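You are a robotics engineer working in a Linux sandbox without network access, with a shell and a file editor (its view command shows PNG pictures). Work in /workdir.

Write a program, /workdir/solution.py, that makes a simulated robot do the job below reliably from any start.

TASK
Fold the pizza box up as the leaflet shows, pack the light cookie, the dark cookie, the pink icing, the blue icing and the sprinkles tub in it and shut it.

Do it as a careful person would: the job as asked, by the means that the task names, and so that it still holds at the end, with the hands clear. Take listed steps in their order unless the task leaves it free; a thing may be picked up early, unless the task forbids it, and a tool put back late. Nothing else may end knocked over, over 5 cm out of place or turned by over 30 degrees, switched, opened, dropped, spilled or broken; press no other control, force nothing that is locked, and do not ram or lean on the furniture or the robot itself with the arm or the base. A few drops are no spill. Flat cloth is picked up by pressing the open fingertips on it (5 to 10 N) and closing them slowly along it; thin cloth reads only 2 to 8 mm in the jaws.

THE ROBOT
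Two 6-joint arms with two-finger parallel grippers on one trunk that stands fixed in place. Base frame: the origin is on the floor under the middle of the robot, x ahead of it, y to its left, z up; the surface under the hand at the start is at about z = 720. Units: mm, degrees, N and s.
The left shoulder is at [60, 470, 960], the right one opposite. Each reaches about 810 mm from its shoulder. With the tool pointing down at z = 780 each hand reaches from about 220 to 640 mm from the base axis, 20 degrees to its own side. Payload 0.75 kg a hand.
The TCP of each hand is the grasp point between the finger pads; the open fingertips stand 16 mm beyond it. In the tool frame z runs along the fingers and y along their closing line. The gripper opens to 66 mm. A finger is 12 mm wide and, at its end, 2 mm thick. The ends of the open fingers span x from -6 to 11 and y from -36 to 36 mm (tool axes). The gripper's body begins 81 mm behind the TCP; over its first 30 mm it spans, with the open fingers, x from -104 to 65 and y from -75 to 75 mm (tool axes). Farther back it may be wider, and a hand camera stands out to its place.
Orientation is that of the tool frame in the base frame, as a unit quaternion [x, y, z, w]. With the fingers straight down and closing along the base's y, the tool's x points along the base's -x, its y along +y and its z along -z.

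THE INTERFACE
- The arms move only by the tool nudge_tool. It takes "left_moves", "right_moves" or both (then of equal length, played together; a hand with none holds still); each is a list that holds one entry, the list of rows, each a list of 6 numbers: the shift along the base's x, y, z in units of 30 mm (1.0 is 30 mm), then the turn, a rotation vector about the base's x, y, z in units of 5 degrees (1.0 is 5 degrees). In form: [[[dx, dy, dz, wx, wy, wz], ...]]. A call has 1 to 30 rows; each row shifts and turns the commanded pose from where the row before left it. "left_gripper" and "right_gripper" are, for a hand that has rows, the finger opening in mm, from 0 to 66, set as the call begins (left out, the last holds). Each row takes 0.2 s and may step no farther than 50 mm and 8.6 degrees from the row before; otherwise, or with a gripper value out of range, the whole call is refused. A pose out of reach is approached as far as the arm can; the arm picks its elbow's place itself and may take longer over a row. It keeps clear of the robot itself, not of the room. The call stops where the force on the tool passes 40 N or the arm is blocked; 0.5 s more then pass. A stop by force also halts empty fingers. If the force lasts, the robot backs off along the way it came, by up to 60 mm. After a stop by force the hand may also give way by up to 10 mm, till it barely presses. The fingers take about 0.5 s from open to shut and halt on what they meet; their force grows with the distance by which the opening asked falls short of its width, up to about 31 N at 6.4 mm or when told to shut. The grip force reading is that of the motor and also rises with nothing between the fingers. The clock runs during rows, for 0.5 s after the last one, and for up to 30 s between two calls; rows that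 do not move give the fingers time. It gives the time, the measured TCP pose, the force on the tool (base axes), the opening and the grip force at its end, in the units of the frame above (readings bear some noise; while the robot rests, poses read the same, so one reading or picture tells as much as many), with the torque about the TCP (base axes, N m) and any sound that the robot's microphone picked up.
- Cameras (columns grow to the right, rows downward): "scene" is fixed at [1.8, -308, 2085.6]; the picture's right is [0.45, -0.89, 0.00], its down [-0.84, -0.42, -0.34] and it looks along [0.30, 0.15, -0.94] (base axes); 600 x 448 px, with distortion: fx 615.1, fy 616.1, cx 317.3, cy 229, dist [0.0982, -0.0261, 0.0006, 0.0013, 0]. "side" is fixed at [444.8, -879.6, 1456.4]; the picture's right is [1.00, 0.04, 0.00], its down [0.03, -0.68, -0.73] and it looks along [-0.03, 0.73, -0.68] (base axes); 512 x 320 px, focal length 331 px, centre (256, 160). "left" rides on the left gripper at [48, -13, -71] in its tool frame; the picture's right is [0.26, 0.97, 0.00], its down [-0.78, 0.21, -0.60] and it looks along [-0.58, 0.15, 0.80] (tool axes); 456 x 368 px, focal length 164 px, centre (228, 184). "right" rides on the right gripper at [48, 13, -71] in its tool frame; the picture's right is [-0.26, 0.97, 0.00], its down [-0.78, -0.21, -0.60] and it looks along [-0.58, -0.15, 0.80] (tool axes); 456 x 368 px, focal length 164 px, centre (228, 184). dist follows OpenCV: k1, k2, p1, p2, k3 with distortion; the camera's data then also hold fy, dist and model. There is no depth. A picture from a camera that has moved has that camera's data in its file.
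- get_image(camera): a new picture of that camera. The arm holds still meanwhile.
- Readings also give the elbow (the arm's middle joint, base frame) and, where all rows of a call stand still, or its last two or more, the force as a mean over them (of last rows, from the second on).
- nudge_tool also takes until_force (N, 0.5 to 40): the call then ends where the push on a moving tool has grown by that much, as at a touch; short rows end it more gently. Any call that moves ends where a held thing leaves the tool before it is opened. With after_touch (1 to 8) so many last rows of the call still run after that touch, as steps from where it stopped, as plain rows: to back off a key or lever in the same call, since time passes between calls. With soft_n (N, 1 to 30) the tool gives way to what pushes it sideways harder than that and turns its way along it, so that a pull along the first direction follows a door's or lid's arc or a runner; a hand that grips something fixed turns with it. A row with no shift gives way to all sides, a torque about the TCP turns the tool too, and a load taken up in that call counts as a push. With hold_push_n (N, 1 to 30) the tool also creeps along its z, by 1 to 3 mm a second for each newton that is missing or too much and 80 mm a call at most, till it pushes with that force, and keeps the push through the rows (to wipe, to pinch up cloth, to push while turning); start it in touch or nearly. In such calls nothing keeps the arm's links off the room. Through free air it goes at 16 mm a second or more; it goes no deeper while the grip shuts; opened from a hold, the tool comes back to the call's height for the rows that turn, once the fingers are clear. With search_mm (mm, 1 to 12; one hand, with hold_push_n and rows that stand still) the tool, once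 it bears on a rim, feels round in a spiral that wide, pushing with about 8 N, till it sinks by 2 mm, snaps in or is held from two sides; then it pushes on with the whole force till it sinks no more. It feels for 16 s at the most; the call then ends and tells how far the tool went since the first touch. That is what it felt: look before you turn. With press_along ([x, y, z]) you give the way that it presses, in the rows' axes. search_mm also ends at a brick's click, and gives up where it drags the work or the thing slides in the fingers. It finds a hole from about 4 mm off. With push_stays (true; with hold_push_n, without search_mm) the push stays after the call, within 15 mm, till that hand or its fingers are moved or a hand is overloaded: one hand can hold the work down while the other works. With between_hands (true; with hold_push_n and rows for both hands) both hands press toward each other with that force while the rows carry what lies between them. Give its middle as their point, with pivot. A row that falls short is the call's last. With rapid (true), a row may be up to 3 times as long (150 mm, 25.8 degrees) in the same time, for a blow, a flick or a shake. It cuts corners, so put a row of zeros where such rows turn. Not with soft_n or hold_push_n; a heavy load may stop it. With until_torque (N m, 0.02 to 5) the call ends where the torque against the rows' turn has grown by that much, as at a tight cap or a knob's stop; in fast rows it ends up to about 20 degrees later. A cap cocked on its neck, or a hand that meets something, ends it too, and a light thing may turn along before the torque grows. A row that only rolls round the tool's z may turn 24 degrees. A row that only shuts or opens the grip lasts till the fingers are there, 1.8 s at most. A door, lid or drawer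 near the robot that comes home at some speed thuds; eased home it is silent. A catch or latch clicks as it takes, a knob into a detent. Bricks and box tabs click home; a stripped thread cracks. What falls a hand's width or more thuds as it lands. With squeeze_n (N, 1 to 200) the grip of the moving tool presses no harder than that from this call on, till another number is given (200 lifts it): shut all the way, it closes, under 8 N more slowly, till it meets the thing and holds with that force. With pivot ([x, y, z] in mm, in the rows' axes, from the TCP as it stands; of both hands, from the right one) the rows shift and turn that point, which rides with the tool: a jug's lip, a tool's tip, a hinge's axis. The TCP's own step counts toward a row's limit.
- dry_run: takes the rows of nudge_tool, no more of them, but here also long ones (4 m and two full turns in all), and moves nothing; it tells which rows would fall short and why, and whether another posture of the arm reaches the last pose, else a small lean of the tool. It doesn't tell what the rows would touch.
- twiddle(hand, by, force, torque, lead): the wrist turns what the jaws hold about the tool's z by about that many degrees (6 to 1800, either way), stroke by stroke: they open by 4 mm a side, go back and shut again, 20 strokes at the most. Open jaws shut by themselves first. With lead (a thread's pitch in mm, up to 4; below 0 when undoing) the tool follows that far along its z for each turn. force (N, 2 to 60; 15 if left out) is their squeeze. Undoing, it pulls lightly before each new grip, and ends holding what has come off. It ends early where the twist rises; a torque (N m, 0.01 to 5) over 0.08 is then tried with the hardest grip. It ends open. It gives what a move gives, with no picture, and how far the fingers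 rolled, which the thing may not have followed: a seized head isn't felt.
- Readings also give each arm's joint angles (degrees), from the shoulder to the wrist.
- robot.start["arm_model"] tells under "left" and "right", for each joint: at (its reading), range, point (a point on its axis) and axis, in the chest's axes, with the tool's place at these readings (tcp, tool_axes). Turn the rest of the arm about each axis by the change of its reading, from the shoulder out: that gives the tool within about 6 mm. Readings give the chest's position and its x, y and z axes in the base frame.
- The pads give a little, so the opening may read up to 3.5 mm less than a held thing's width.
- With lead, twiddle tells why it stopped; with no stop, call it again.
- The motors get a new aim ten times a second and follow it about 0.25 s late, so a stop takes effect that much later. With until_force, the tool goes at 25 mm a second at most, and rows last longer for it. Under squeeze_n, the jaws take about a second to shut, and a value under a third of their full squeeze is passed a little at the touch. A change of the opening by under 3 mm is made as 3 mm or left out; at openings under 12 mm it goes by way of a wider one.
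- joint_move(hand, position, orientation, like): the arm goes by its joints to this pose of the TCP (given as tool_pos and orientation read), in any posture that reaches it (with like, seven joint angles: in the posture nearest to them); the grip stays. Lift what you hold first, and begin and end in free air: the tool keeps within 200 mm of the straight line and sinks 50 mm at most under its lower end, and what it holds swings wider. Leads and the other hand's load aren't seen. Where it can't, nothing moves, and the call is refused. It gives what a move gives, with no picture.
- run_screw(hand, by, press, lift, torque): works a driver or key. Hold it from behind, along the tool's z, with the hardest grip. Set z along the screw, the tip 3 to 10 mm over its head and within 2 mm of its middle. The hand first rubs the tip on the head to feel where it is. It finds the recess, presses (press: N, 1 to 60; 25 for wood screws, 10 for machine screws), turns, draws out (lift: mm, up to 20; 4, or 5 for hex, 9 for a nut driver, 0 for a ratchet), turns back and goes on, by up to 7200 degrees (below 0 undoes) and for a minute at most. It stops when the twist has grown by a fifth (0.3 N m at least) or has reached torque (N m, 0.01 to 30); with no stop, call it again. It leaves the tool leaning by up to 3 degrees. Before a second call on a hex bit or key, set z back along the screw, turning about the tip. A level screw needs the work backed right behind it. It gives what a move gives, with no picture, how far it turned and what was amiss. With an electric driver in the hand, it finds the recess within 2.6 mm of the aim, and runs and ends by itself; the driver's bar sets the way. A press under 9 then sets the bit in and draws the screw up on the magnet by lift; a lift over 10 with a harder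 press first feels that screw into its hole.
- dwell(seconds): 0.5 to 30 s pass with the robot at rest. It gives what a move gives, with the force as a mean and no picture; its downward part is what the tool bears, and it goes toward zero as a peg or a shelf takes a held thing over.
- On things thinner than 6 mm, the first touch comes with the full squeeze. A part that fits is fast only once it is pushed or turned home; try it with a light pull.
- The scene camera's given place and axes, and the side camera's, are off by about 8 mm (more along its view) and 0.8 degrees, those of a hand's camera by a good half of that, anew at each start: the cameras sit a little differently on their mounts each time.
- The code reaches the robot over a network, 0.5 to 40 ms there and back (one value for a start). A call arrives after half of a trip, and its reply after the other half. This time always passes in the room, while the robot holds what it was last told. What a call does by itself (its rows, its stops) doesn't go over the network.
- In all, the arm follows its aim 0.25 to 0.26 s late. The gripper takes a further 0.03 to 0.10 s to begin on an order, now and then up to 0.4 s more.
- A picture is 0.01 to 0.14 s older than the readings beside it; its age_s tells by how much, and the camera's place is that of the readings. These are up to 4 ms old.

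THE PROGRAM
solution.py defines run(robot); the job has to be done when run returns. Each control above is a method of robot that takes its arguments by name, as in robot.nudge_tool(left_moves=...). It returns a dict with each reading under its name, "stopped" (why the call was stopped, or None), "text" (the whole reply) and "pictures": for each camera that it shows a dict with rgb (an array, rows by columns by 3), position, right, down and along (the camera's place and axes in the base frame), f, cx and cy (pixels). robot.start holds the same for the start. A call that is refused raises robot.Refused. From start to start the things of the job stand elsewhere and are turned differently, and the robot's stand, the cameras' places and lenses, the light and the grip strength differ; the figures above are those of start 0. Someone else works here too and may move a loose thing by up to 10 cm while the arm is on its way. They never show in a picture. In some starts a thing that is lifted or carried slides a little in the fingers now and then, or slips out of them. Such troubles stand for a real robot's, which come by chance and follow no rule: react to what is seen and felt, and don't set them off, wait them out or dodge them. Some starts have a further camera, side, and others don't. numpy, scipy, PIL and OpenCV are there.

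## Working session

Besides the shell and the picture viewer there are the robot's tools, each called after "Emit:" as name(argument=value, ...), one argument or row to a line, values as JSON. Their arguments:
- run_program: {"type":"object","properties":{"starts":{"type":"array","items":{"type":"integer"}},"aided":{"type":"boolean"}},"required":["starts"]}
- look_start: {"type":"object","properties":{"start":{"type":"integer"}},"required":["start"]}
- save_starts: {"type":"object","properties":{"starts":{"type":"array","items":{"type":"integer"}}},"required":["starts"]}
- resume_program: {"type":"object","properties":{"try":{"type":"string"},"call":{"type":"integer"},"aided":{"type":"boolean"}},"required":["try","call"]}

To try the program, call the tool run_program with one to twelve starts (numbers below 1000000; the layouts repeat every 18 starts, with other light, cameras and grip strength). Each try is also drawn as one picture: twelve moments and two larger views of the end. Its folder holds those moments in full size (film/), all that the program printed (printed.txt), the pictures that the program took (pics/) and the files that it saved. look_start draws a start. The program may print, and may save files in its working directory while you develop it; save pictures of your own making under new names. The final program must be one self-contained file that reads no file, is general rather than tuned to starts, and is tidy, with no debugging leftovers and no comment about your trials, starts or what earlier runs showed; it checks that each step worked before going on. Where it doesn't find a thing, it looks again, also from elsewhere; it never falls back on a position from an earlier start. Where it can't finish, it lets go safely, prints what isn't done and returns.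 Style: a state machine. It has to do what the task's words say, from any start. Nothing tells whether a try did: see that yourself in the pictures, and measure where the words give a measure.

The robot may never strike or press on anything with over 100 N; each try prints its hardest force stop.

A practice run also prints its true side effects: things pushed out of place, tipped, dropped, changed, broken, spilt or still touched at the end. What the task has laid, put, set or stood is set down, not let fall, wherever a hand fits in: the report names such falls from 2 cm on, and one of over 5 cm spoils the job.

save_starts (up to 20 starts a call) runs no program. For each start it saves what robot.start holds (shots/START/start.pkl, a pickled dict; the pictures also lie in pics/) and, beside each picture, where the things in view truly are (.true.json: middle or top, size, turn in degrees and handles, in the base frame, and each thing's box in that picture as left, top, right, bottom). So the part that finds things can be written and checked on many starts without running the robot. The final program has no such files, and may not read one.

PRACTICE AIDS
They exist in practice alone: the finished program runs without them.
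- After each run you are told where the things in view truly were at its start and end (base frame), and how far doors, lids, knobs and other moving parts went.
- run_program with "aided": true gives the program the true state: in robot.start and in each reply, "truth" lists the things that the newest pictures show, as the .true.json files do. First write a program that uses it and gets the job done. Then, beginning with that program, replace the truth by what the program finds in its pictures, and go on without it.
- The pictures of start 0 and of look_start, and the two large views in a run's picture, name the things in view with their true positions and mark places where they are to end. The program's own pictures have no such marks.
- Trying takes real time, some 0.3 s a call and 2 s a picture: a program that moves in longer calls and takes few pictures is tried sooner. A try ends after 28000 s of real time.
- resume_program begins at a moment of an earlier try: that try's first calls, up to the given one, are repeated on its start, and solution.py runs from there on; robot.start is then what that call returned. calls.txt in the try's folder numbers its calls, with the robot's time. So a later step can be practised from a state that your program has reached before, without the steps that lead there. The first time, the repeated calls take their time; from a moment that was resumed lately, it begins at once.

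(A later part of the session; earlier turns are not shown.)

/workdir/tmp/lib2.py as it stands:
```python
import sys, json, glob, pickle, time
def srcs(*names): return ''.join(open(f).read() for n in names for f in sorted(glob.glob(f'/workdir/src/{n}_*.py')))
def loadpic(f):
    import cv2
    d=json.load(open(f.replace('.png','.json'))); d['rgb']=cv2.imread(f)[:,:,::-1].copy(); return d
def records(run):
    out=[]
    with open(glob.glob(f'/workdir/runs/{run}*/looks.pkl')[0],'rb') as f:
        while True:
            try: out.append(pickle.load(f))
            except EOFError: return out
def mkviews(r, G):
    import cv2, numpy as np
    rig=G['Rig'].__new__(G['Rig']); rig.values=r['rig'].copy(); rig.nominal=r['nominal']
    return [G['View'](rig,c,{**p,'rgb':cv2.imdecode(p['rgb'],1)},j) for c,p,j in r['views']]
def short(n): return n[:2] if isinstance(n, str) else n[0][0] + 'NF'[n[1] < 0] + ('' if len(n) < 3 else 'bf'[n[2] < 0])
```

```bash
cd /workdir && ls runs/110_start206/pics | grep png | tail -32 | tr '\n' ' '; cat dev/harness.py dev/opts.py; cat dev/mont.py; cat tmp/ed.py; cat tmp/dry.py; sed -n 1,5p runs/110_start206/calls.txt
```

```text
728_scene.png 731_scene.png 736_left.png 753_scene.png 754_scene.png 757_scene.png 761_left.png 780_scene.png 781_scene.png 784_scene.png 789_left.png 795_left.png 814_scene.png 815_scene.png 818_scene.png 825_scene.png 828_scene.png 833_scene.png 861_right.png 864_right.png 866_scene.png 869_scene.png 874_scene.png 902_right.png 905_right.png 907_scene.png 908_scene.png 911_scene.png 918_right.png 921_right.png 923_scene.png 924_scene.png 

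# ======================================================================== DEV HARNESS
import pickle, glob, time, os, sys
np.set_printoptions(suppress=True, precision=1, linewidth=220)
TNAME = {'front': 'front wall', 'ridge': 'wall top', 'inner': 'inner wall', 'back': 'back wall', 'lid': 'lid', 'flap': 'lid flap'}
for _s, _w in ((NEAR, 'right'), (FAR, 'left')):
    TNAME['side', _s] = _w + ' side'; TNAME['wing', _s] = _w + ' lid wing'
    TNAME['ear', _s, FRONT] = _w + ' front ear'; TNAME['ear', _s, BACK] = _w + ' back ear'
def short(n): return n[:2] if isinstance(n, str) else n[0][0] + 'NF'[n[1] < 0] + ('' if len(n) < 3 else 'bf'[n[2] < 0])
import builtins
def print(*a, file=None, **k):
    if file is not None: return builtins.print(*a, file=file, **k)
    with open('log.txt', 'a') as fh: builtins.print(*a, file=fh, **k)
class Dev:
    truth, fresh, views, gauge, clock, calls, items = {}, {}, [], None, 0., 0, {}
def true_values():
    T = Dev.fresh
    if 'pizza box' not in T: return None
    m = {'right side': (91.5, 0), 'left side': (-91.5, 0), 'front wall': (0, -96.5), 'back wall': (0, 96.5)}
    pa = [(0, 0)] + [v for k, v in m.items() if 'pizza box ' + k in T]
    pb = [T['pizza box']['centre'][:2]] + [T['pizza box ' + k]['pivot'][:2] for k in m if 'pizza box ' + k in T]
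    pa, pb = np.array(pa, float), np.array(pb); H = (pa - pa.mean(0)).T @ (pb - pb.mean(0))
    yaw = np.degrees(np.arctan2(H[0, 1] - H[1, 0], H[0, 0] + H[1, 1])) % 360 if len(pa) > 2 else T['pizza box']['yaw'] % 360
    c = pb.mean(0) - turn(yaw * Z)[:2, :2] @ pa.mean(0)
    return np.r_[c, yaw, [Dev.truth.get('pizza box ' + TNAME[n], {}).get('now', 0.) for n in BLANK.names[1:]]]
def gauged(v):
    if Dev.gauge is None or v is None: return v
    mine, true = Dev.gauge; v = v.copy(); d = mine[2] - true[2]
    v[:2] = mine[:2] + turn(d * Z)[:2, :2] @ (v[:2] - true[:2]); v[2] += d
    return v
def pack_pic(p): return {**p, 'rgb': cv2.imencode('.png', np.ascontiguousarray(p['rgb']))[1]}
def record(job, kind, expected, names, views):
    t = gauged(true_values())
    with open('looks.pkl', 'ab') as f:
        pickle.dump(dict(kind=kind, state=job.state, clock=Dev.clock, calls=Dev.calls, expected=expected, names=names, truth=t, raw=true_values(),
                         seen=list(Dev.fresh), things=dict(Dev.fresh), got=job.box.values.copy(), rig=job.rig.values.copy(), nominal=job.rig.nominal, views=views), f)
    return t
Dev.verbose = None
def peek(what, hand):
    if what is True: return ''
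    cam, *names = what; Dev.fresh = {}; Dev.job.robot.get_image(camera=cam or hand); t = gauged(true_values())
    return ' '.join(f'{short(n)}={Dev.truth["pizza box " + TNAME[n]]["now"]:.0f}' + '?' * ('pizza box ' + TNAME[n] not in Dev.fresh) for n in names) + ('' if t is None else f' d{(t[:3] - Dev.job.box.values[:3]).round().astype(int)} t{Dev.fresh["pizza box"].get("tilt")} z{Dev.fresh["pizza box"]["centre"][2]}')
def say(*a): print(f'{Dev.clock:.0f}s#{Dev.calls}', *a)
def patch(cls, name):
    def deco(g):
        f = getattr(cls, name); setattr(cls, name, lambda s, *a, **k: g(f, s, *a, **k))
    return deco
@patch(Bench, 'view')
def _(f, s, camera):
    v = f(s, camera); Dev.views.append((camera, pack_pic(Dev.picture), v.joints)); return v
@patch(Bench, 'look')
def _(f, s, *a, **k):
    expected, names, Dev.views, Dev.fresh = s.box.values.copy(), list(s.unsure), [], {}
    out = f(s, *a, **k); t = record(s, 'look', expected, names, Dev.views)
    if t is None:
        print('   saw', (s.box.values[:3] - expected[:3]), *[f'{short(n)}={s.box[n]:.0f}' for n in names]); return out
    e = s.box.values - t
    bad = [n for n in BLANK.names[1:] if n in names or abs(e[Box.index(n)]) > 4]
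    print('   moved', (t[:3] - expected[:3]).round().astype(int), 'err', e[:3], *[f'{short(n)}={t[Box.index(n)]:.0f}({e[Box.index(n)]:+.0f})' for n in bad])
    if USE_TRUTH:
        v = s.box.values.copy(); v[3:] = t[3:]
        if abs(e[:2]).max() > 6 or abs(e[2]) > 2: v[:3] = t[:3]
        s.box = Box(v)
    return out
@patch(Bench, 'approach')
def _(f, s, arm, pose, gap):
    expected, Dev.views, Dev.fresh = s.box.values.copy(), [], {}
    try: return f(s, arm, pose, gap)
    finally:
        if EXTRA and not Dev.views: s.view(arm.hand); s.view('scene')
        if Dev.views: record(s, 'approach', expected, [], Dev.views)
@patch(Job, 'survey')
def _(f, s):
    Dev.views, Dev.fresh = [], {}; out = f(s); t = true_values()
    record(s, 'survey', s.box.values.copy(), [], Dev.views)
    if t is not None: Dev.gauge = s.box.values[:3].copy(), t[:3]
    say('survey', s.box.values[:3], None if t is None else s.box.values[:3] - t[:3], 'longer', round(s.right.longer, 1)); return out
for _n in LOUD:
    @patch(Job, _n)
    def _(f, s, *a, _n=_n, **k):
        say(_n, *[x.name if isinstance(x, Thing) else x.hand if isinstance(x, Arm) else x for x in a if isinstance(x, (Thing, Arm)) or np.size(x) < 4]); old = Dev.verbose; Dev.verbose = VERBOSE.get(_n, old)
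        try: return f(s, *a, **k)
        finally: Dev.verbose = old
def true_place(thing):
    t = Dev.truth.get(thing.name)
    if t is None or Dev.gauge is None: return None
    return np.r_[gauged(np.r_[t['centre'][:2], 0.])[:2], t['centre'][2]]
@patch(Job, 'find_things')
def _(f, s):
    Dev.views, Dev.fresh = [], {}
    try: f(s)
    finally: record(s, 'things', s.box.values.copy(), [], Dev.views)
    out = []
    for th in THINGS:
        p = true_place(th); q = s.places[th]
        out.append(th.name[:2] + ('' if not s.packed(th) else str(((q - s.box.middle) @ s.box.axes)[:2].round().astype(int)))
                   + ('' if p is None else f'e{(q - p + th.height / 2 * Z).round().astype(int)}' + (f"T{Dev.truth[th.name].get('tilt')}" if Dev.truth[th.name].get('tilt') else '')))
    print('   things', *out)
@patch(Job, 'take_thing')
def _(f, s, arm, thing, R):
    try: floor = f(s, arm, thing, R)
    finally:
        p = true_place(thing)
        print('   took tilt', round(np.degrees(np.arccos(-R[2, 2]))), 'gap', arm.gap, 'off', None if p is None else ((arm.pose[0] - p) @ R)[:2].round(1), 'z', round(arm.pose[0][2] - TABLE, 1))
    return floor
def snapshot(job):
    d = {k: v for k, v in job.__dict__.items() if k not in ('robot', 'left', 'right', 'rig', 'box', 'places', 'taken_at', 'goes', 'misses', 'lifted')}
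    d['named'] = {t.name: p for t, p in job.places.items()}, job.lifted and job.lifted.name
    arms = {a.hand: {k: v for k, v in a.__dict__.items() if k not in ('robot', 'fault', 'reading')} for a in (job.left, job.right)}
    return dict(job=d, arms=arms, rig=(job.rig.values, job.rig.nominal), box=job.box.values, dev=(Dev.truth, Dev.gauge, Dev.calls),
                key=(Dev.clock, Dev.last['left_tool_pos'], Dev.last['right_tool_pos']))
def restore(job, r):
    for fn in sorted(glob.glob('/workdir/runs/*/state.pkl'))[::-1]:
        with open(fn, 'rb') as f:
            while True:
                try: S = pickle.load(f)
                except Exception: break
                if not isinstance(S, dict) or 'key' not in S: break
                c, l, rr = S['key']
                FORCE = globals().get('FROM')
                if (FORCE[0] in fn and S['dev'][2] == FORCE[1]) if FORCE else abs(c - r['clock']) < .25 and np.allclose(l, r['left_tool_pos'], atol=1) and np.allclose(rr, r['right_tool_pos'], atol=1):
                    job.__dict__.update(S['job']); job.rig.values[:], job.rig.nominal = S['rig']; job.box = Box(S['box'])
                    job.visits = Counter(); N = {t.name: t for t in THINGS}; pl, li = S['job'].get('named', ({}, None))
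                    job.places, job.lifted = {N[n]: p for n, p in pl.items()}, N.get(li); job.fallen = bool(job.fallen)
                    for a in (job.left, job.right): a.__dict__.update(S['arms'][a.hand])
                    Dev.truth, Dev.gauge, Dev.calls = S['dev']; print('restored', fn.split('/')[-2], c, job.state); return
    print('NOT restored'); raise SystemExit
@patch(Job, 'step')
def _(f, s):
    with open('state.pkl', 'ab') as fh: pickle.dump(snapshot(s), fh)
    with open('steps.txt', 'a') as fh: print(Dev.calls, Dev.clock, s.state, file=fh)
    if s.state == STOP_AT:
        if s.stale: s.look()
        s.state = 'done'; return
    f(s)
def run(robot):
    Dev.last, Dev.clock = robot.start, robot.start['clock']
    for n in ('nudge_tool', 'joint_move', 'dwell', 'get_image'):
        def g(_f=getattr(robot, n), _n=n, **k):
            r = _f(**k); Dev.calls += 1; Dev.clock = r.get('clock', Dev.clock)
            if 'left_tool_pos' in r: Dev.last = r
            if _n == 'get_image':
                Dev.picture = r['pictures'][k['camera']]; T = {t['name']: t for t in r.get('truth') or []}; Dev.fresh.update(T); Dev.truth.update(T)
            if Dev.verbose and _n == 'nudge_tool':
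                for a in (Dev.job.left, Dev.job.right):
                    if a.hand + '_moves' in k:
                        p = a.pose_at(np.delete(r[a.hand + '_joint angles'], 2) * JOINT_SIGN[a.hand])[0]; B = Dev.job.box
                        say(a.hand[0], ((p - B.middle) @ B.axes).round().astype(int), 'e', ((p - a.aim[0]) @ B.axes).round().astype(int), 'F', (r[a.hand + '_ft_force'] @ B.axes).round().astype(int),
                            'g', k.get(a.hand + '_gripper', ''), r[a.hand + '_finger_gap'], r[a.hand + '_finger_force'], peek(Dev.verbose, a.hand))
            if r.get('stopped'): say('STOP', str(r['stopped'])[15:90]); print(Dev.calls, r['text'], file=open('stops.txt', 'a'))
            for l in r['text'].split('\n'):
                if l.startswith('heard'): say(l[:70])
            return r
        setattr(robot, n, g)
    job = Dev.job = Job(robot)
    if robot.start['clock'] > .5: restore(job, robot.start)
    t0 = time.process_time()
    try: MAIN(job)
    finally: say('end', job.state, 'cpu', round(time.process_time() - t0))


USE_TRUTH, EXTRA, STOP_AT = False, False, None
LOUD = 'move_blank move_box start_side lift_side stand_side fold_ear tip_over raise_front roll_front lock_front seat_tabs level_ridge fold_wing fold_flap transfer shut_lid press_lid'.split()
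VERBOSE = {'shut_lid': True, 'transfer': True, 'start_side': True, 'lift_side': True, 'stand_side': True, 'lock_front': True, 'fold_wing': True, 'fold_ear': True}
def MAIN(job):
    job.run()
import sys,glob
from PIL import Image, ImageDraw
def mont(files,out='tmp/a.png',cols=2,w=912):
    ims=[Image.open(f).convert('RGB') for f in files]
    ims=[im.resize((w,int(im.height*w/im.width)),Image.LANCZOS) for im in ims]
    h=max(im.height for im in ims); rows=(len(ims)+cols-1)//cols
    W=Image.new('RGB',(w*cols,h*rows))
    for j,(im,f) in enumerate(zip(ims,files)):
        d=ImageDraw.Draw(im); d.rectangle((0,0,110,12),fill=0); d.text((2,0),f.split('/')[-1],fill=(255,255,0))
        W.paste(im,((j%cols)*w,(j//cols)*h))
    W.save(out)
if __name__=='__main__':
    mont(sys.argv[4:],sys.argv[1],int(sys.argv[2]),int(sys.argv[3]))
def sub(p,a,b,n=1):
    p='/workdir/'+p; s=open(p).read(); assert a in s,(p,a); open(p,'w').write(s.replace(a,b) if n==0 else s.replace(a,b,n))
def between(p,a,b,new):
    p='/workdir/'+p; s=open(p).read(); i=s.index(a); j=s.index(b,i) if b else len(s); open(p,'w').write(s[:i]+new+s[j:])
"""Kinematic dry run: no physics, the card does what is expected."""
from lib2 import *
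exec(''.join(open(f).read() for f in sorted(glob.glob('/workdir/src/*.py'))))
np.set_printoptions(suppress=True,precision=0,linewidth=200)
start=pickle.load(open('/workdir/shots/13/start.pkl','rb'))
class R0: start=start; Refused=KeyError
ST=dict(m=99,low=99,calls=0,x=0); W={}
def track_(s):
    ST['m']=min(ST['m'],s.margin(s.aim)); ST['low']=min(ST['low'],(hull(s.aim)[2:,2]-HULL[2:,3]).min()-TABLE); ST['x']=max(ST['x'],(hull(s.aim)[:,0]+HULL[:,3]).max())
Arm.joints=property(lambda s:s.__dict__.get('q',np.delete(start[s.hand+'_joint angles'],2)*JOINT_SIGN[s.hand]))
Arm.gap=property(lambda s:s.__dict__.get('g',66))
def send(s,rows,gap=None,squeeze=200):
    ST['calls']+=1; s.clicks+=1
    if gap is not None: s.g={4:52.,6:40.}.get(squeeze) or (gap+8 if squeeze==12 and gap else s.g if gap==0 and 20<s.gap<43 and s.gap!=30 and s.gap!=34 and s.gap!=40 else {0:2.}.get(gap,gap))
def jump(s,pose): s.q=s.solve(pose); s.command=links(s.hand,s.feed())[0]; ST['calls']+=1; track_(s)
_rows=Arm.rows
def rows(s): track_(s); return _rows(s)
Arm.send=send; Arm.jump=jump; Arm.hold=lambda s,t:None; Arm.rows=rows
Bench.view=lambda s,c:None; agreement=lambda *a:1.; support=lambda b,v:-abs(b.values-W['job'].box.values).sum()
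Job.things_show=lambda s:False
find_thing=lambda v,t,m,h,floor=4,d=0:vec(*W[t.name][:2],TABLE+floor); find_tray=lambda v:W['tray']
_tr=Job.transfer
def tr(s,arm,thing,goal,a,b):
    _tr(s,arm,thing,goal,a,b); W[thing.name]=goal; ST['note']=f"{arm.hand[0].upper()}{'' if s.in_box(goal,0) else goal[:2]} t{np.degrees(np.arccos(-a[2,2])):.0f}"
Job.transfer=tr
def track(b,*a):
    return b.with_angles({'back':17}) if b['back']==20 else b
L=pickle.load(open('/workdir/tmp/layouts.pkl','rb'))
FOLDED={**{e:88 for e in EARS},('side',1):89,('side',-1):89,'front':90,'ridge':82,'inner':97,'back':18,'lid':-2,('wing',1):90,('wing',-1):90,'flap':68}
def dry(st,place=None,state='sides',angles={},loud=True,fault=0):
    T=L[st]; W.update({t.name:np.array(T[t.name]['centre']) for t in THINGS}); b=T['pizza box']
    c=np.mean([W[t.name][:2] for t in THINGS],0); yaw=T['pink icing']['yaw']; u=turn(yaw*Z)[:2,:2]; c=c+u@vec(0,8.7)
    W['tray']=np.array([c+u@vec(85*i,135*j) for i,j in((1,1),(1,-1),(-1,-1),(-1,1))],np.float32)
    J=W['job']=Job(R0); J.rig.values[:24]=fault; J.tray=W['tray']; J.box=Box.flat(*(place or (*b['centre'][:2],b['yaw']%360))).with_angles(angles); J.state=state
    for a in (J.left,J.right): a.jump(PARKED[a.hand])
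    for n in 'move_blank move_box start_side lift_side stand_side fold_ear tip_over raise_front roll_front lock_front level_ridge fold_wing fold_flap pack shut_lid press_lid'.split():
        def g(*a,_f=getattr(J,n),_n=n):
            ST.update(m=99,low=99,x=0,note='')
            try: out=_f(*a)
            except Trouble as e: ST.setdefault('bad',Counter())[_n,type(e).__name__[0],str(a[0])[:16] if a else '']+=1; raise
            if loud: print(f"{_n[:6]}{ST['note'] or [int(x) for x in (a[0][:2] if 'move' in _n else a)]} m{ST['m']:.0f}"+f" z{ST['low']:.0f} x{ST['x']:.0f}"*(loud>1),end='; ')
            return out
        setattr(J,n,g)
    ST['calls']=0; t0=time.time(); print(st,round(W['tray'][:,1].min()),end=' '); J.run(); print('->',J.state,ST['calls'],dict(ST.pop('bad',{})))
if __name__=='__main__':
    if len(sys.argv)==1: dry(15,loud=2)
    elif sys.argv[1]=='pack':
        for st in L: dry(st,(402,-215,187),'packing',FOLDED)
    elif sys.argv[1]=='mc':
        rng=np.random.default_rng(int(sys.argv[2]))
        for st in list(L)*2: dry(st,loud=False,fault=rng.normal(size=24)*Rig.DOUBT[:24]*.9)
    else:
        for st in L: dry(st,loud=False)
1 1.3 s joint_move
2 3.6 s joint_move
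3 3.6 s get_image
4 8.3 s joint_move
5 9.0 s nudge_tool
```

```bash
cd /workdir && cat src/f_folding.py
```

```text
# ---------------------------------------------------------------------------------------- folding
# A crease keeps about two thirds of an angle at which it has been held, so each is bent well past its aim.

SET_TIME = 8
FLIPS = (1, -1)
LOCKED = {'front': 90, 'ridge': 84, 'inner': 96, ('ear', NEAR, FRONT): 90, ('ear', FAR, FRONT): 90}
SPRUNG = [{'front': 52, 'ridge': 45, 'inner': 65, ('ear', NEAR, FRONT): 88, ('ear', FAR, FRONT): 88},
          {'front': 52, 'ridge': 57, 'inner': 25}]


def styles(*tilts):
    return [(tilt, flip) for tilt in tilts for flip in FLIPS]


def kept(angle):
    """Where a crease comes to rest after it was held at this angle."""
    return .645 * (angle - 12)


def stroke(crease, style):
    """The poses that turn a side wall about its crease, held across its width."""
    return [crease.hand(crease.at(23, -1, lean), lean, *style) for lean in range(1, 47, 3)]


class Folder(Bench):
    """The right hand's work on the card. Each action starts from what was last seen."""

    def __init__(self, robot):
        super().__init__(robot)
        self.strokes, self.firm, self.tabs, self.level = Counter(), set(), 0, False

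    def moved(self, pose, place, share=1):
        """Where a pose that is fixed to the card goes as the card is carried to a place (x, y, yaw)."""
        shift = share * (place - self.box.values[:3])
        R = turn(shift[2] * Z)
        return self.box.middle + shift * (1, 1, 0) + R @ (pose[0] - self.box.middle), R @ pose[1]

    def carry(self, place):
        shift = place - self.box.values[:3]
        count = int(max(np.hypot(*shift[:2]) / 15, abs(shift[2]) / 3)) + 2
        self.right.follow([self.moved(self.right.aim, place, (k + 1) / count) for k in range(count)])
        self.box = self.box.placed(*place)

    def move_blank(self, place):
        """Slides the flat blank under the open fingertips, by the end that is farther from where it belongs."""
        def plan(y, heading, lean):
            pose = self.box.at(0, y, 2), turn(heading * Z) @ turn(lean * Y) @ DOWN
            return [shifted(pose, 50 * Z), pose, self.moved(pose, place, .5), shifted(self.moved(pose, place), 50 * Z)]

        arm, goal = self.right, self.box.placed(*place)
        ends = sorted((y for y in (-80, 0, 120, 240) if self.box.at(0, y, 0)[0] > 290),
                      key=lambda y: -np.linalg.norm(goal.at(0, y, 0) - self.box.at(0, y, 0)))
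        _, (above, on, *_) = arm.easiest(plan, [(y, heading, lean) for y in ends[:1] or [-120]
                                                for lean in (0, -20) for heading in (0, 45, -45)])
        self.approach(arm, above, 66)
        arm.line(on, step=15)
        arm.bear(-15 * Z)
        self.carry(place)
        arm.shift(50 * Z, push=0 * Z)

    def move_box(self, place):
        """Slides the box by a side wall."""
        def plan(along, lean, side, *style):
            crease = self.box.crease(('side', side), along)
            pose = crease.hand(crease.at(1 + 30 * cos_sin(self.box['side', side])[0], 20), lean, *style)
            return [drawn_back(pose, 60), pose, drawn_back(self.moved(pose, place), 60), self.moved(pose, place)]

        arm = self.right
        walls = [side for side in (FAR, NEAR) if self.box['side', side] > 70]
        grips = [(along, lean, side, *style) for along, lean in ((0, 0), (-55, 0), (0, 14), (-55, 14))
                 for style in styles(0, 15, -15) for side in walls]
        _, (above, grip, out, _) = arm.easiest(plan, grips, lambda poses: min(map(self.body_room, poses[:2])) > 0, enough=8)
        self.approach(arm, above, 30)
        arm.line(grip)
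        self.take_card()
        self.carry(place)
        arm.grip(30)
        arm.line(out)

    def move_card(self, place):
        with suppress(Unreachable):
            return self.move_box(place)
        if self.box['front'] > 80:
            raise Unreachable('the right hand finds no wall to slide the box by')
        self.move_blank(place)

    def take_card(self):
        """Shuts the right hand on the faces of the card."""
        self.right.grip(0, rows=3)
        if not 1 < self.right.gap < 7:
            raise Trouble('the fingers missed the card')

    def set_on(self, crease, style, middle, push):
        """Brings the open fingertips down astride a side wall or an ear."""
        arm = self.right
        arm.line(crease.hand(crease.at(middle, 7), -2, *style))
        arm.settle()
        arm.line(crease.hand(crease.at(middle, 0), -2, *style), push=-push * Z)

    def start_side(self, side):
        """Levers a flat side wall up a little by its front ear, gripped across its width.

        One fingertip slides over the card into the slit beside the ear.
        """
        arm, crease = self.right, self.box.crease(('side', side), -118)

        def plan(*style):
            return [crease.hand(crease.at(23, up), lean, *style) for up, lean in ((55, -2), (-1.5, 0), (2, -12))] + stroke(crease, style)

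        style, (above, on, heel, *bend) = arm.easiest(plan, styles(10, -10))
        self.approach(arm, above, 60)
        lying = self.likeness()
        self.expect(*({('side', side): rest} for rest in (18, 0, 30)))
        self.set_on(crease, style, 23.5, 6)
        try:
            with suppress(Slipped):
                arm.grip(34, squeeze=12)
                for push in np.arange(4.5, -4, -1.5):
                    if arm.gap > 43:
                        arm.follow([arm.aim] * 3, push=-push * Z)
                if 36 < arm.gap < 46:
                    arm.line(on, push=-7 * Z)
                    arm.grip(0, rows=3)
                    arm.follow(bend, push=-2 * Z)
                    arm.hold(SET_TIME)
                    self.strokes[side] += 1
        finally:
            self.prise_out(heel, above, lying)

    def prise_out(self, heel, above, lying):
        """Draws the fingertip out of the slit, where it sticks, while the other one holds the ear down.

        It is done again, harder, for as long as the scene shows that the blank has come up with the hand.
        """
        arm = self.right
        arm.grip(47)
        for gap, push in ((26, 8), (26, 12), (18, 12), (18, 15), (12, 15), (32, 15)):
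            with suppress(Slipped):
                arm.grip(gap)
            if arm.gap > gap + 2:
                arm.grip(47)
            arm.line(heel, push=-push * Z)
            arm.line(above, push=0 * Z)
            if self.likeness() > .8 * lying:
                return

    def lift_side(self, side):
        """Levers a raised side wall up farther, squeezed between its edge and the corner of its crease."""
        arm, crease, angle = self.right, self.box.crease(('side', side)), self.box['side', side]
        middle = 23.5 * cos_sin(angle)[0]

        def plan(*style):
            return [crease.hand(crease.at(middle, up), -2, *style) for up in (60, 0)] + stroke(crease, style)

        style, (above, _, *bend) = arm.easiest(plan, styles(0, 12, -12, 22, -22))
        self.approach(arm, above, 66)
        self.expect(*({('side', side): rest} for rest in (44 if angle < 33 else 75, 75, 44, angle)))
        self.set_on(crease, style, middle, 9)
        with suppress(Slipped):
            arm.grip(0, rows=3, squeeze=12)
        with suppress(Slipped):
            arm.follow(bend, push=-6 * Z, gap=0 if arm.gap < 25 else None)
            arm.hold(SET_TIME)
            arm.follow(bend[:2:-1], push=0 * Z)
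        arm.grip(50)
        arm.line(above)

    def stand_side(self, side):
        """Takes a side wall that nearly stands by its top and bends it hard inward."""
        arm, crease, angle = self.right, self.box.crease(('side', side)), self.box['side', side]
        tip = crease.at(34, 0, angle)
        aside = ((tip - crease.at(0, 34, -12)) @ crease.out) * crease.out

        def plan(*style):
            around = crease.hand(tip, -12, *style)
            return [shifted(around, 55 * Z), around] + [crease.hand(crease.at(0, 34, lean) + aside, lean, *style)
                                                        for lean in np.linspace(-12, 56, 14)]

        _, (above, around, *bend) = arm.easiest(plan, styles(0, 12, -12, 22, -22))
        self.approach(arm, above, 30)
        self.expect(*({('side', side): rest, ('ear', side, FRONT): ears, ('ear', side, BACK): ears}
                      for rest, ears in ((87, -10), (83, 0))))
        arm.line(around)
        arm.line(bend[0], gap=0)
        self.take_card()
        arm.follow(bend[1:], push=-9 * Z)
        arm.hold(SET_TIME + 2)
        self.firm.add(side)
        arm.follow(bend[:1:-1], push=0 * Z)
        arm.grip(30, rows=3)
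        arm.shift(60 * Z)

    def fold_ear(self, side, end):
        """Turns an ear in. The hand lifts that end of the box a little, so that the far end bears on the table and stays put."""
        arm, name = self.right, ('ear', side, end)
        crease = Crease(self.box.at(side * HALF_WIDTH, end * 93.3, 26), end * self.box.axes[:, 1], -side * self.box.axes[:, 0])
        start, top = self.box[name] if self.box[name] > 15 else min(self.box[name], -8), 153

        def pose(angle, flip, raised=1):
            lean = (np.interp(angle, (0, 15, 60), (0, .03, .05)) * crease.ray(angle)
                    + np.interp(angle, (15, 45), (0, .08)) * crease.out)
            return (crease.at(44, 0, angle) + raised * (2 if angle < 14 else 5) * Z,
                    tool_axes(flip * crease.ray(angle + 90), raised * lean - Z))

        def sweep(first, last, flip):
            return [pose(angle, flip) for angle in np.linspace(first, last, int(abs(last - first) / 6) + 2)]

        (flip,), (grip, *bend) = arm.easiest(lambda flip: [pose(start, flip, 0)] + sweep(start, top, flip), [(1,), (-1,)])
        self.approach(arm, shifted(grip, 55 * Z), 30)
        arm.line(grip)
        self.take_card()
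        self.expect({('side', side): self.box['side', side], name: kept(top)})
        for k in range(0, len(bend), 7):
            arm.follow(bend[k:k + 7])
            if abs(self.strayed()[2]) > 16:
                raise Trouble('the box turns with its ear')
        arm.hold(SET_TIME)
        arm.follow(sweep(top, kept(top) + 6, flip))
        arm.grip(30)
        arm.shift(60 * Z)

    def tip_over(self, end):
        """Starts the front or back crease by tipping the box over it, held by an ear."""
        arm, name = self.right, 'back' if end == BACK else 'front'

        def plan(side, *style):
            crease = self.box.crease(name, side * 60)
            return [crease.hand(crease.at(-3.2, 19, lean), lean, *style) for lean in np.linspace(0, -50, 14)]

        arm_styles = [(side, *style) for side in (NEAR, FAR) for style in styles(0, 12, -12)]
        _, poses = arm.easiest(plan, arm_styles)
        self.approach(arm, shifted(poses[0], 60 * Z), 30)
        arm.line(poses[0])
        self.take_card()
        self.expect({name: 20 if end == BACK else 25})
        arm.press(-9 * Z)
        arm.follow(poses)
        arm.hold(SET_TIME)
        arm.follow(poses[::-1])
        arm.grip(20)
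        arm.shift(70 * Z, push=0 * Z)

    def raise_front(self):
        """Slides the fingers along the half-raised front flap and stands it up."""
        arm, crease = self.right, self.box.crease('front')

        def plan(*style):
            grip = crease.hand(crease.at(29, 19), -55, *style)
            outside = shifted(grip, 75 * (crease.ray(self.box['front'] + 2) - (grip[1][:, 2] @ crease.axis) * crease.axis))
            bend = [crease.hand(crease.at(0, 33, lean), lean, *style) for lean in np.linspace(-55, 0, 14)]
            return [drawn_back(bend[4], 80), outside, grip] + bend

        _, (away, outside, grip, *bend) = arm.easiest(plan, styles(0, 12, -12, 22, -22, 30, -30))
        self.approach(arm, outside, 40)
        arm.line(grip)
        self.take_card()
        self.expect({'front': 51})
        arm.follow(bend, push=-3 * Z)
        arm.hold(SET_TIME)
        arm.follow(bend[:3:-1], push=0 * Z)
        arm.grip(20)
        arm.line(away)

    def inner_wall(self, front, ridge, inner, out, off=0):
        """A point of the inner front wall with the creases at these angles, and off its outer face."""
        crease = self.box.with_angles({'front': front, 'ridge': ridge}).crease('inner')
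        return crease.at(out, -off, inner)

    def roll_front(self):
        """Bends the front flap's upper half over into the box."""
        arm, crease = self.right, self.box.crease('front')
        start = vec(self.box['front'], self.box['ridge'], self.box['inner'])

        def held(share, *style):
            angles = start + (vec(90, 32.5, 32.5) - start) * share
            return crease.hand(self.inner_wall(*angles, 32) - 15 * share * crease.out, angles.sum() - 90, *style)

        def bent(fold, lean, gap, tilt, flip):
            tip, R = crease.hand(self.inner_wall(90, fold / 2, fold / 2, 32, 1.5) - 15 * crease.out, lean, tilt, flip)
            return tip - flip * R[:, 1] * gap / 2, R

        def plan(*style):
            poses = [held(share, *style) for share in np.linspace(0, 1, 28)]
            return [drawn_back(poses[0], 45)] + poses

        style, (outside, *bend) = arm.easiest(plan, styles(0, 12, -12, 22, -22, 30, -30))
        self.approach(arm, outside, 34)
        arm.line(bend[0])
        self.take_card()
        self.expect({'front': 52, 'ridge': 58, 'inner': 18})
        arm.follow(bend[1:7], push=-9 * Z)
        arm.follow(bend[7:])
        for fold, lean, gap in ((75, 60, 10), (88, 55, 17), (100, 48, 24), (112, 40, 30), (125, 30, 30), (138, 22, 30),
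                                (150, 15, 30)):
            arm.line(bent(fold, lean, gap, *style), swing=3, push=-6 * Z, gap=gap)
        arm.hold(SET_TIME)
        arm.follow([bent(fold, 15, 30, *style) for fold in np.linspace(150, 90, 7)], push=0 * Z)
        arm.shift(50 * Z)

    def astride(self, angles, out, lean, gap, tilt, flip):
        """The pose with one fingertip on the inner front wall and the other outside the box."""
        tip, R = self.box.crease('front').hand(self.inner_wall(*angles, out, HALF_THICKNESS), lean, tilt, flip)
        return tip + flip * R[:, 1] * gap / 2, R

    def lock_front(self):
        """Stands the front wall up by its rolled top and squeezes the inner wall down against it."""
        arm, crease = self.right, self.box.crease('front')
        start = vec(self.box['front'], self.box['ridge'], self.box['inner'])

        def plan(*style):
            return [self.astride(start + (vec(90, 95, 15) - start) * k, 35, 15 * k - 20, 64, *style)
                    for k in np.linspace(0, 1, 16)]

        style, poses = arm.easiest(plan, styles(0, 12, -12))
        self.approach(arm, shifted(poses[0], 45 * Z + 8 * crease.out), 64)
        self.expect(*SPRUNG)
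        arm.line(poses[0])
        arm.follow(poses[1:6], push=-5 * Z)
        arm.follow(poses[6:])
        arm.clicks, held_up = 0, 0.
        for inner in (20, 29, 38, 46, 54, 62, 70, 78, 78, 78, 78):
            gap = (crease.origin - self.inner_wall(90, 92, inner, 38, HALF_THICKNESS)) @ crease.out + HALF_THICKNESS
            pose = self.astride((90, 92, inner), 38, 0, gap, *style)
            with suppress(Slipped):
                arm.line(shifted(pose, held_up * Z), push=-4 * Z, gap=gap)
            held_up = max(0, arm.pose[0][2] - pose[0][2] - 5)
            if inner == 78 and not held_up:
                break
        self.rock_tabs()

    def seat_tabs(self):
        """Takes the front wall again when it stands with only one tab home."""
        arm, crease = self.right, self.box.crease('front')
        _, (above, around) = arm.easiest(lambda *style: [crease.hand(crease.at(-3.3, z), 0, *style) for z in (75, 13)],
                                         styles(0, 12, -12))
        self.approach(arm, above, 44)
        self.expect(LOCKED, *SPRUNG)
        arm.line(around)
        arm.clicks = 0
        self.rock_tabs()

    def work_down(self, tip, R):
        """Squeezes and rocks an inner wall that an ear holds up until it gives, then slides down along it."""
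        arm, crease = self.right, self.box.crease('front')
        for lean in (0, 6, 12, 16, 8, 16, 8, 16, 8, 16):
            with suppress(Slipped):
                arm.line((tip, turn(lean * crease.axis) @ R), swing=3, push=-10 * Z, gap=0)
            if arm.gap < 11:
                break
        if 5 < arm.gap < 11:
            arm.line((tip, R), push=0 * Z)
            arm.grip(14)
            arm.line((crease.at(-3.3, 11), R), step=6)

    def rock_tabs(self):
        """Shuts the fingers on the doubled front wall and rocks it until both tabs have clicked."""
        arm, crease = self.right, self.box.crease('front')

        def middle():
            return arm.pose[0] + ((crease.origin - arm.pose[0]) @ crease.out - 3.3) * crease.out

        R = arm.pose[1]
        if arm.pose[0][2] > TABLE + 28:
            self.work_down(middle(), R)
        tip = middle()
        for rise in (1, 3, 5, 8):
            with suppress(Slipped):
                arm.line((tip + rise * Z, R), push=0 * Z, gap=0)
            arm.grip(0)
            if arm.gap < 11:
                break
        tip = arm.pose[0]
        for lean in (3, 6, 9, 12, 15, 6, -4, 6, 12, 18):
            if self.tabs + arm.clicks < 2 and arm.gap > 5:
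                arm.line((tip, turn(lean * crease.axis) @ R), swing=3, push=-5 * Z)
        self.tabs += arm.clicks
        if self.tabs:
            self.expect(LOCKED, *SPRUNG * (self.tabs < 2))
        arm.grip(40)
        arm.line((tip + 55 * Z, R), push=0 * Z)

    def level_ridge(self):
        """Presses the front wall's ridge down level."""
        arm, crease = self.right, self.box.crease('front')
        _, (above, on) = arm.easiest(lambda *style: [crease.hand(crease.at(-3, z), 0, *style) for z in (85, 50)], styles(0))
        self.approach(arm, above, 0)
        arm.line(on, step=12)
        arm.press(-16 * Z)
        arm.line(above, push=0 * Z)
        self.box, self.level = self.box.with_angles(LOCKED), True
        self.expect({})

    def fold_wing(self, side):
        """Lifts the lid by the front end of a wing and twists that wing over, while the left hand holds the box."""
        arm, name, slope = self.right, ('wing', side), self.box.slope
        start, top, level, steep = self.box[name], 160, max(slope, 27), 55

        def pose(slope, angle, slant, flip, back=0):
            box = self.box.sloped(slope)
            crease, along = box.crease(name, 292), box.crease('flap').out
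            cos, sin = cos_sin(slant)
            return (crease.at(32, 0, angle) + back * along,
                    tool_axes(flip * crease.ray(angle + 90), -cos * along - sin * crease.ray(angle)))

        def plan(*style):
            lifted = pose(level, start, *style)
            return ([pose(level, kept(top), *style, 60), (pose(slope, start, *style, 55)[0], lifted[1]),
                     (pose(slope, start, *style)[0], lifted[1]), lifted]
                    + [pose(angle, start, *style) for angle in np.linspace(level, steep, 7)]
                    + [pose(steep, angle, *style) for angle in np.linspace(start, top, 25)])

        style, (away, outside, around, lifted, *bend) = arm.easiest(plan, styles(30, 34, 38))
        self.pin()
        self.approach(arm, outside, 34)
        arm.line(around)
        arm.line(lifted if start < 45 else around, gap=8)
        self.take_card()
        self.expect({'back': 17, 'lid': -2, 'flap': -10, name: 90}, {'back': 27})
        arm.follow(bend[:7], push=-4 * self.box.sloped(steep).crease('flap').out)
        arm.follow(bend[7:])
        arm.hold(SET_TIME + 2)
        arm.follow([pose(steep + (level - steep) * k, top + (kept(top) - top) * k, *style) for k in np.linspace(0, 1, 12)], push=0 * Z)
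        arm.grip(30)
        arm.line(away)
        self.unpin()

    def fold_flap(self):
        """Bends the lid's flap only so far that it stays springy, for its spring holds the lid shut."""
        arm, top = self.right, 118
        first = vec(self.box['back'], self.box['lid'], max(self.box['flap'], 0) + 4)
        bent, last = vec(min(self.box.slope, 20) - 4, 0, top), vec(*first[:2], kept(top))

        def pose(angles, flip):
            crease = self.box.with_angles(dict(zip(('back', 'lid'), angles))).crease('flap')
            return crease.hand(crease.at(24, 0, angles[2]), angles[2] - 90, 0, flip)

        def plan(flip):
            bend = [pose(angles, flip) for angles in np.linspace(first, bent, 20)]
            return [drawn_back(pose(last, flip), 60), drawn_back(bend[0], 50)] + bend

        (flip,), (away, outside, *bend) = arm.easiest(plan, [(1,), (-1,)])
        self.pin()
        self.approach(arm, outside, 50)
        arm.line(bend[0])
        self.take_card()
        self.expect({'back': first[0], 'lid': first[1], 'flap': 68})
        arm.follow(bend[1:])
        arm.hold(SET_TIME + 2)
        arm.follow([pose(angles, flip) for angles in np.linspace(bent, last, 14)])
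        arm.grip(36)
        arm.line(away)
        self.unpin()
```

```bash
cd /workdir && python3 - <<'E'
import cv2,numpy as np
D='runs/110_start206/pics/'
def sc(n):
    a=cv2.imread(D+n+'_scene.png'); return cv2.resize(a[100:290,225:460],(456,368),interpolation=cv2.INTER_CUBIC)
def h(n): return cv2.imread(D+n+'_right.png')
ims=[sc('828'),sc('833'),h('861'),h('864'),sc('866'),sc('874'),h('902'),h('905'),sc('907')]
cv2.imwrite('tmp/a.png',np.vstack([np.hstack(ims[k:k+3]) for k in (0,3,6)]))
E
sed -n 780,836p runs/110_start206/calls.txt | tr '\n' ';'
```

```text
780 1311.3 s nudge_tool;781 1313.2 s nudge_tool;782 1314.9 s joint_move;783 1315.6 s joint_move;784 1315.6 s get_image;785 1316.4 s get_image;786 1319.6 s nudge_tool;787 1322.3 s joint_move;788 1322.3 s get_image;789 1324.7 s nudge_tool;790 1326.0 s nudge_tool;791 1328.3 s nudge_tool;792 1329.5 s nudge_tool;793 1331.0 s nudge_tool;794 1333.5 s joint_move;795 1333.5 s get_image;796 1335.3 s nudge_tool;797 1337.0 s joint_move;798 1337.0 s get_image;799 1339.5 s nudge_tool;800 1340.5 s nudge_tool;801 1341.2 s nudge_tool;802 1342.7 s joint_move;803 1342.7 s get_image;804 1344.8 s nudge_tool;805 1351.4 s nudge_tool;806 1352.2 s nudge_tool;807 1353.8 s nudge_tool;808 1357.7 s nudge_tool;809 1358.9 s nudge_tool;810 1360.2 s nudge_tool;811 1361.4 s nudge_tool;812 1362.1 s nudge_tool;813 1363.8 s nudge_tool;814 1364.6 s nudge_tool;815 1365.3 s nudge_tool;816 1366.7 s nudge_tool;817 1368.0 s nudge_tool;818 1368.8 s nudge_tool;819 1370.5 s nudge_tool;820 1371.8 s nudge_tool;821 1373.2 s nudge_tool;822 1374.5 s nudge_tool;823 1375.8 s nudge_tool;824 1377.3 s nudge_tool;825 1379.2 s nudge_tool;826 1387.7 s dwell;827 1389.3 s nudge_tool;828 1391.0 s joint_move;829 1392.7 s joint_move;830 1393.7 s nudge_tool;831 1393.7 s get_image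;832 1395.6 s joint_move;833 1396.3 s nudge_tool;834 1396.4 s get_image;835 1398.1 s joint_move;836 1398.1 s get_image;
```

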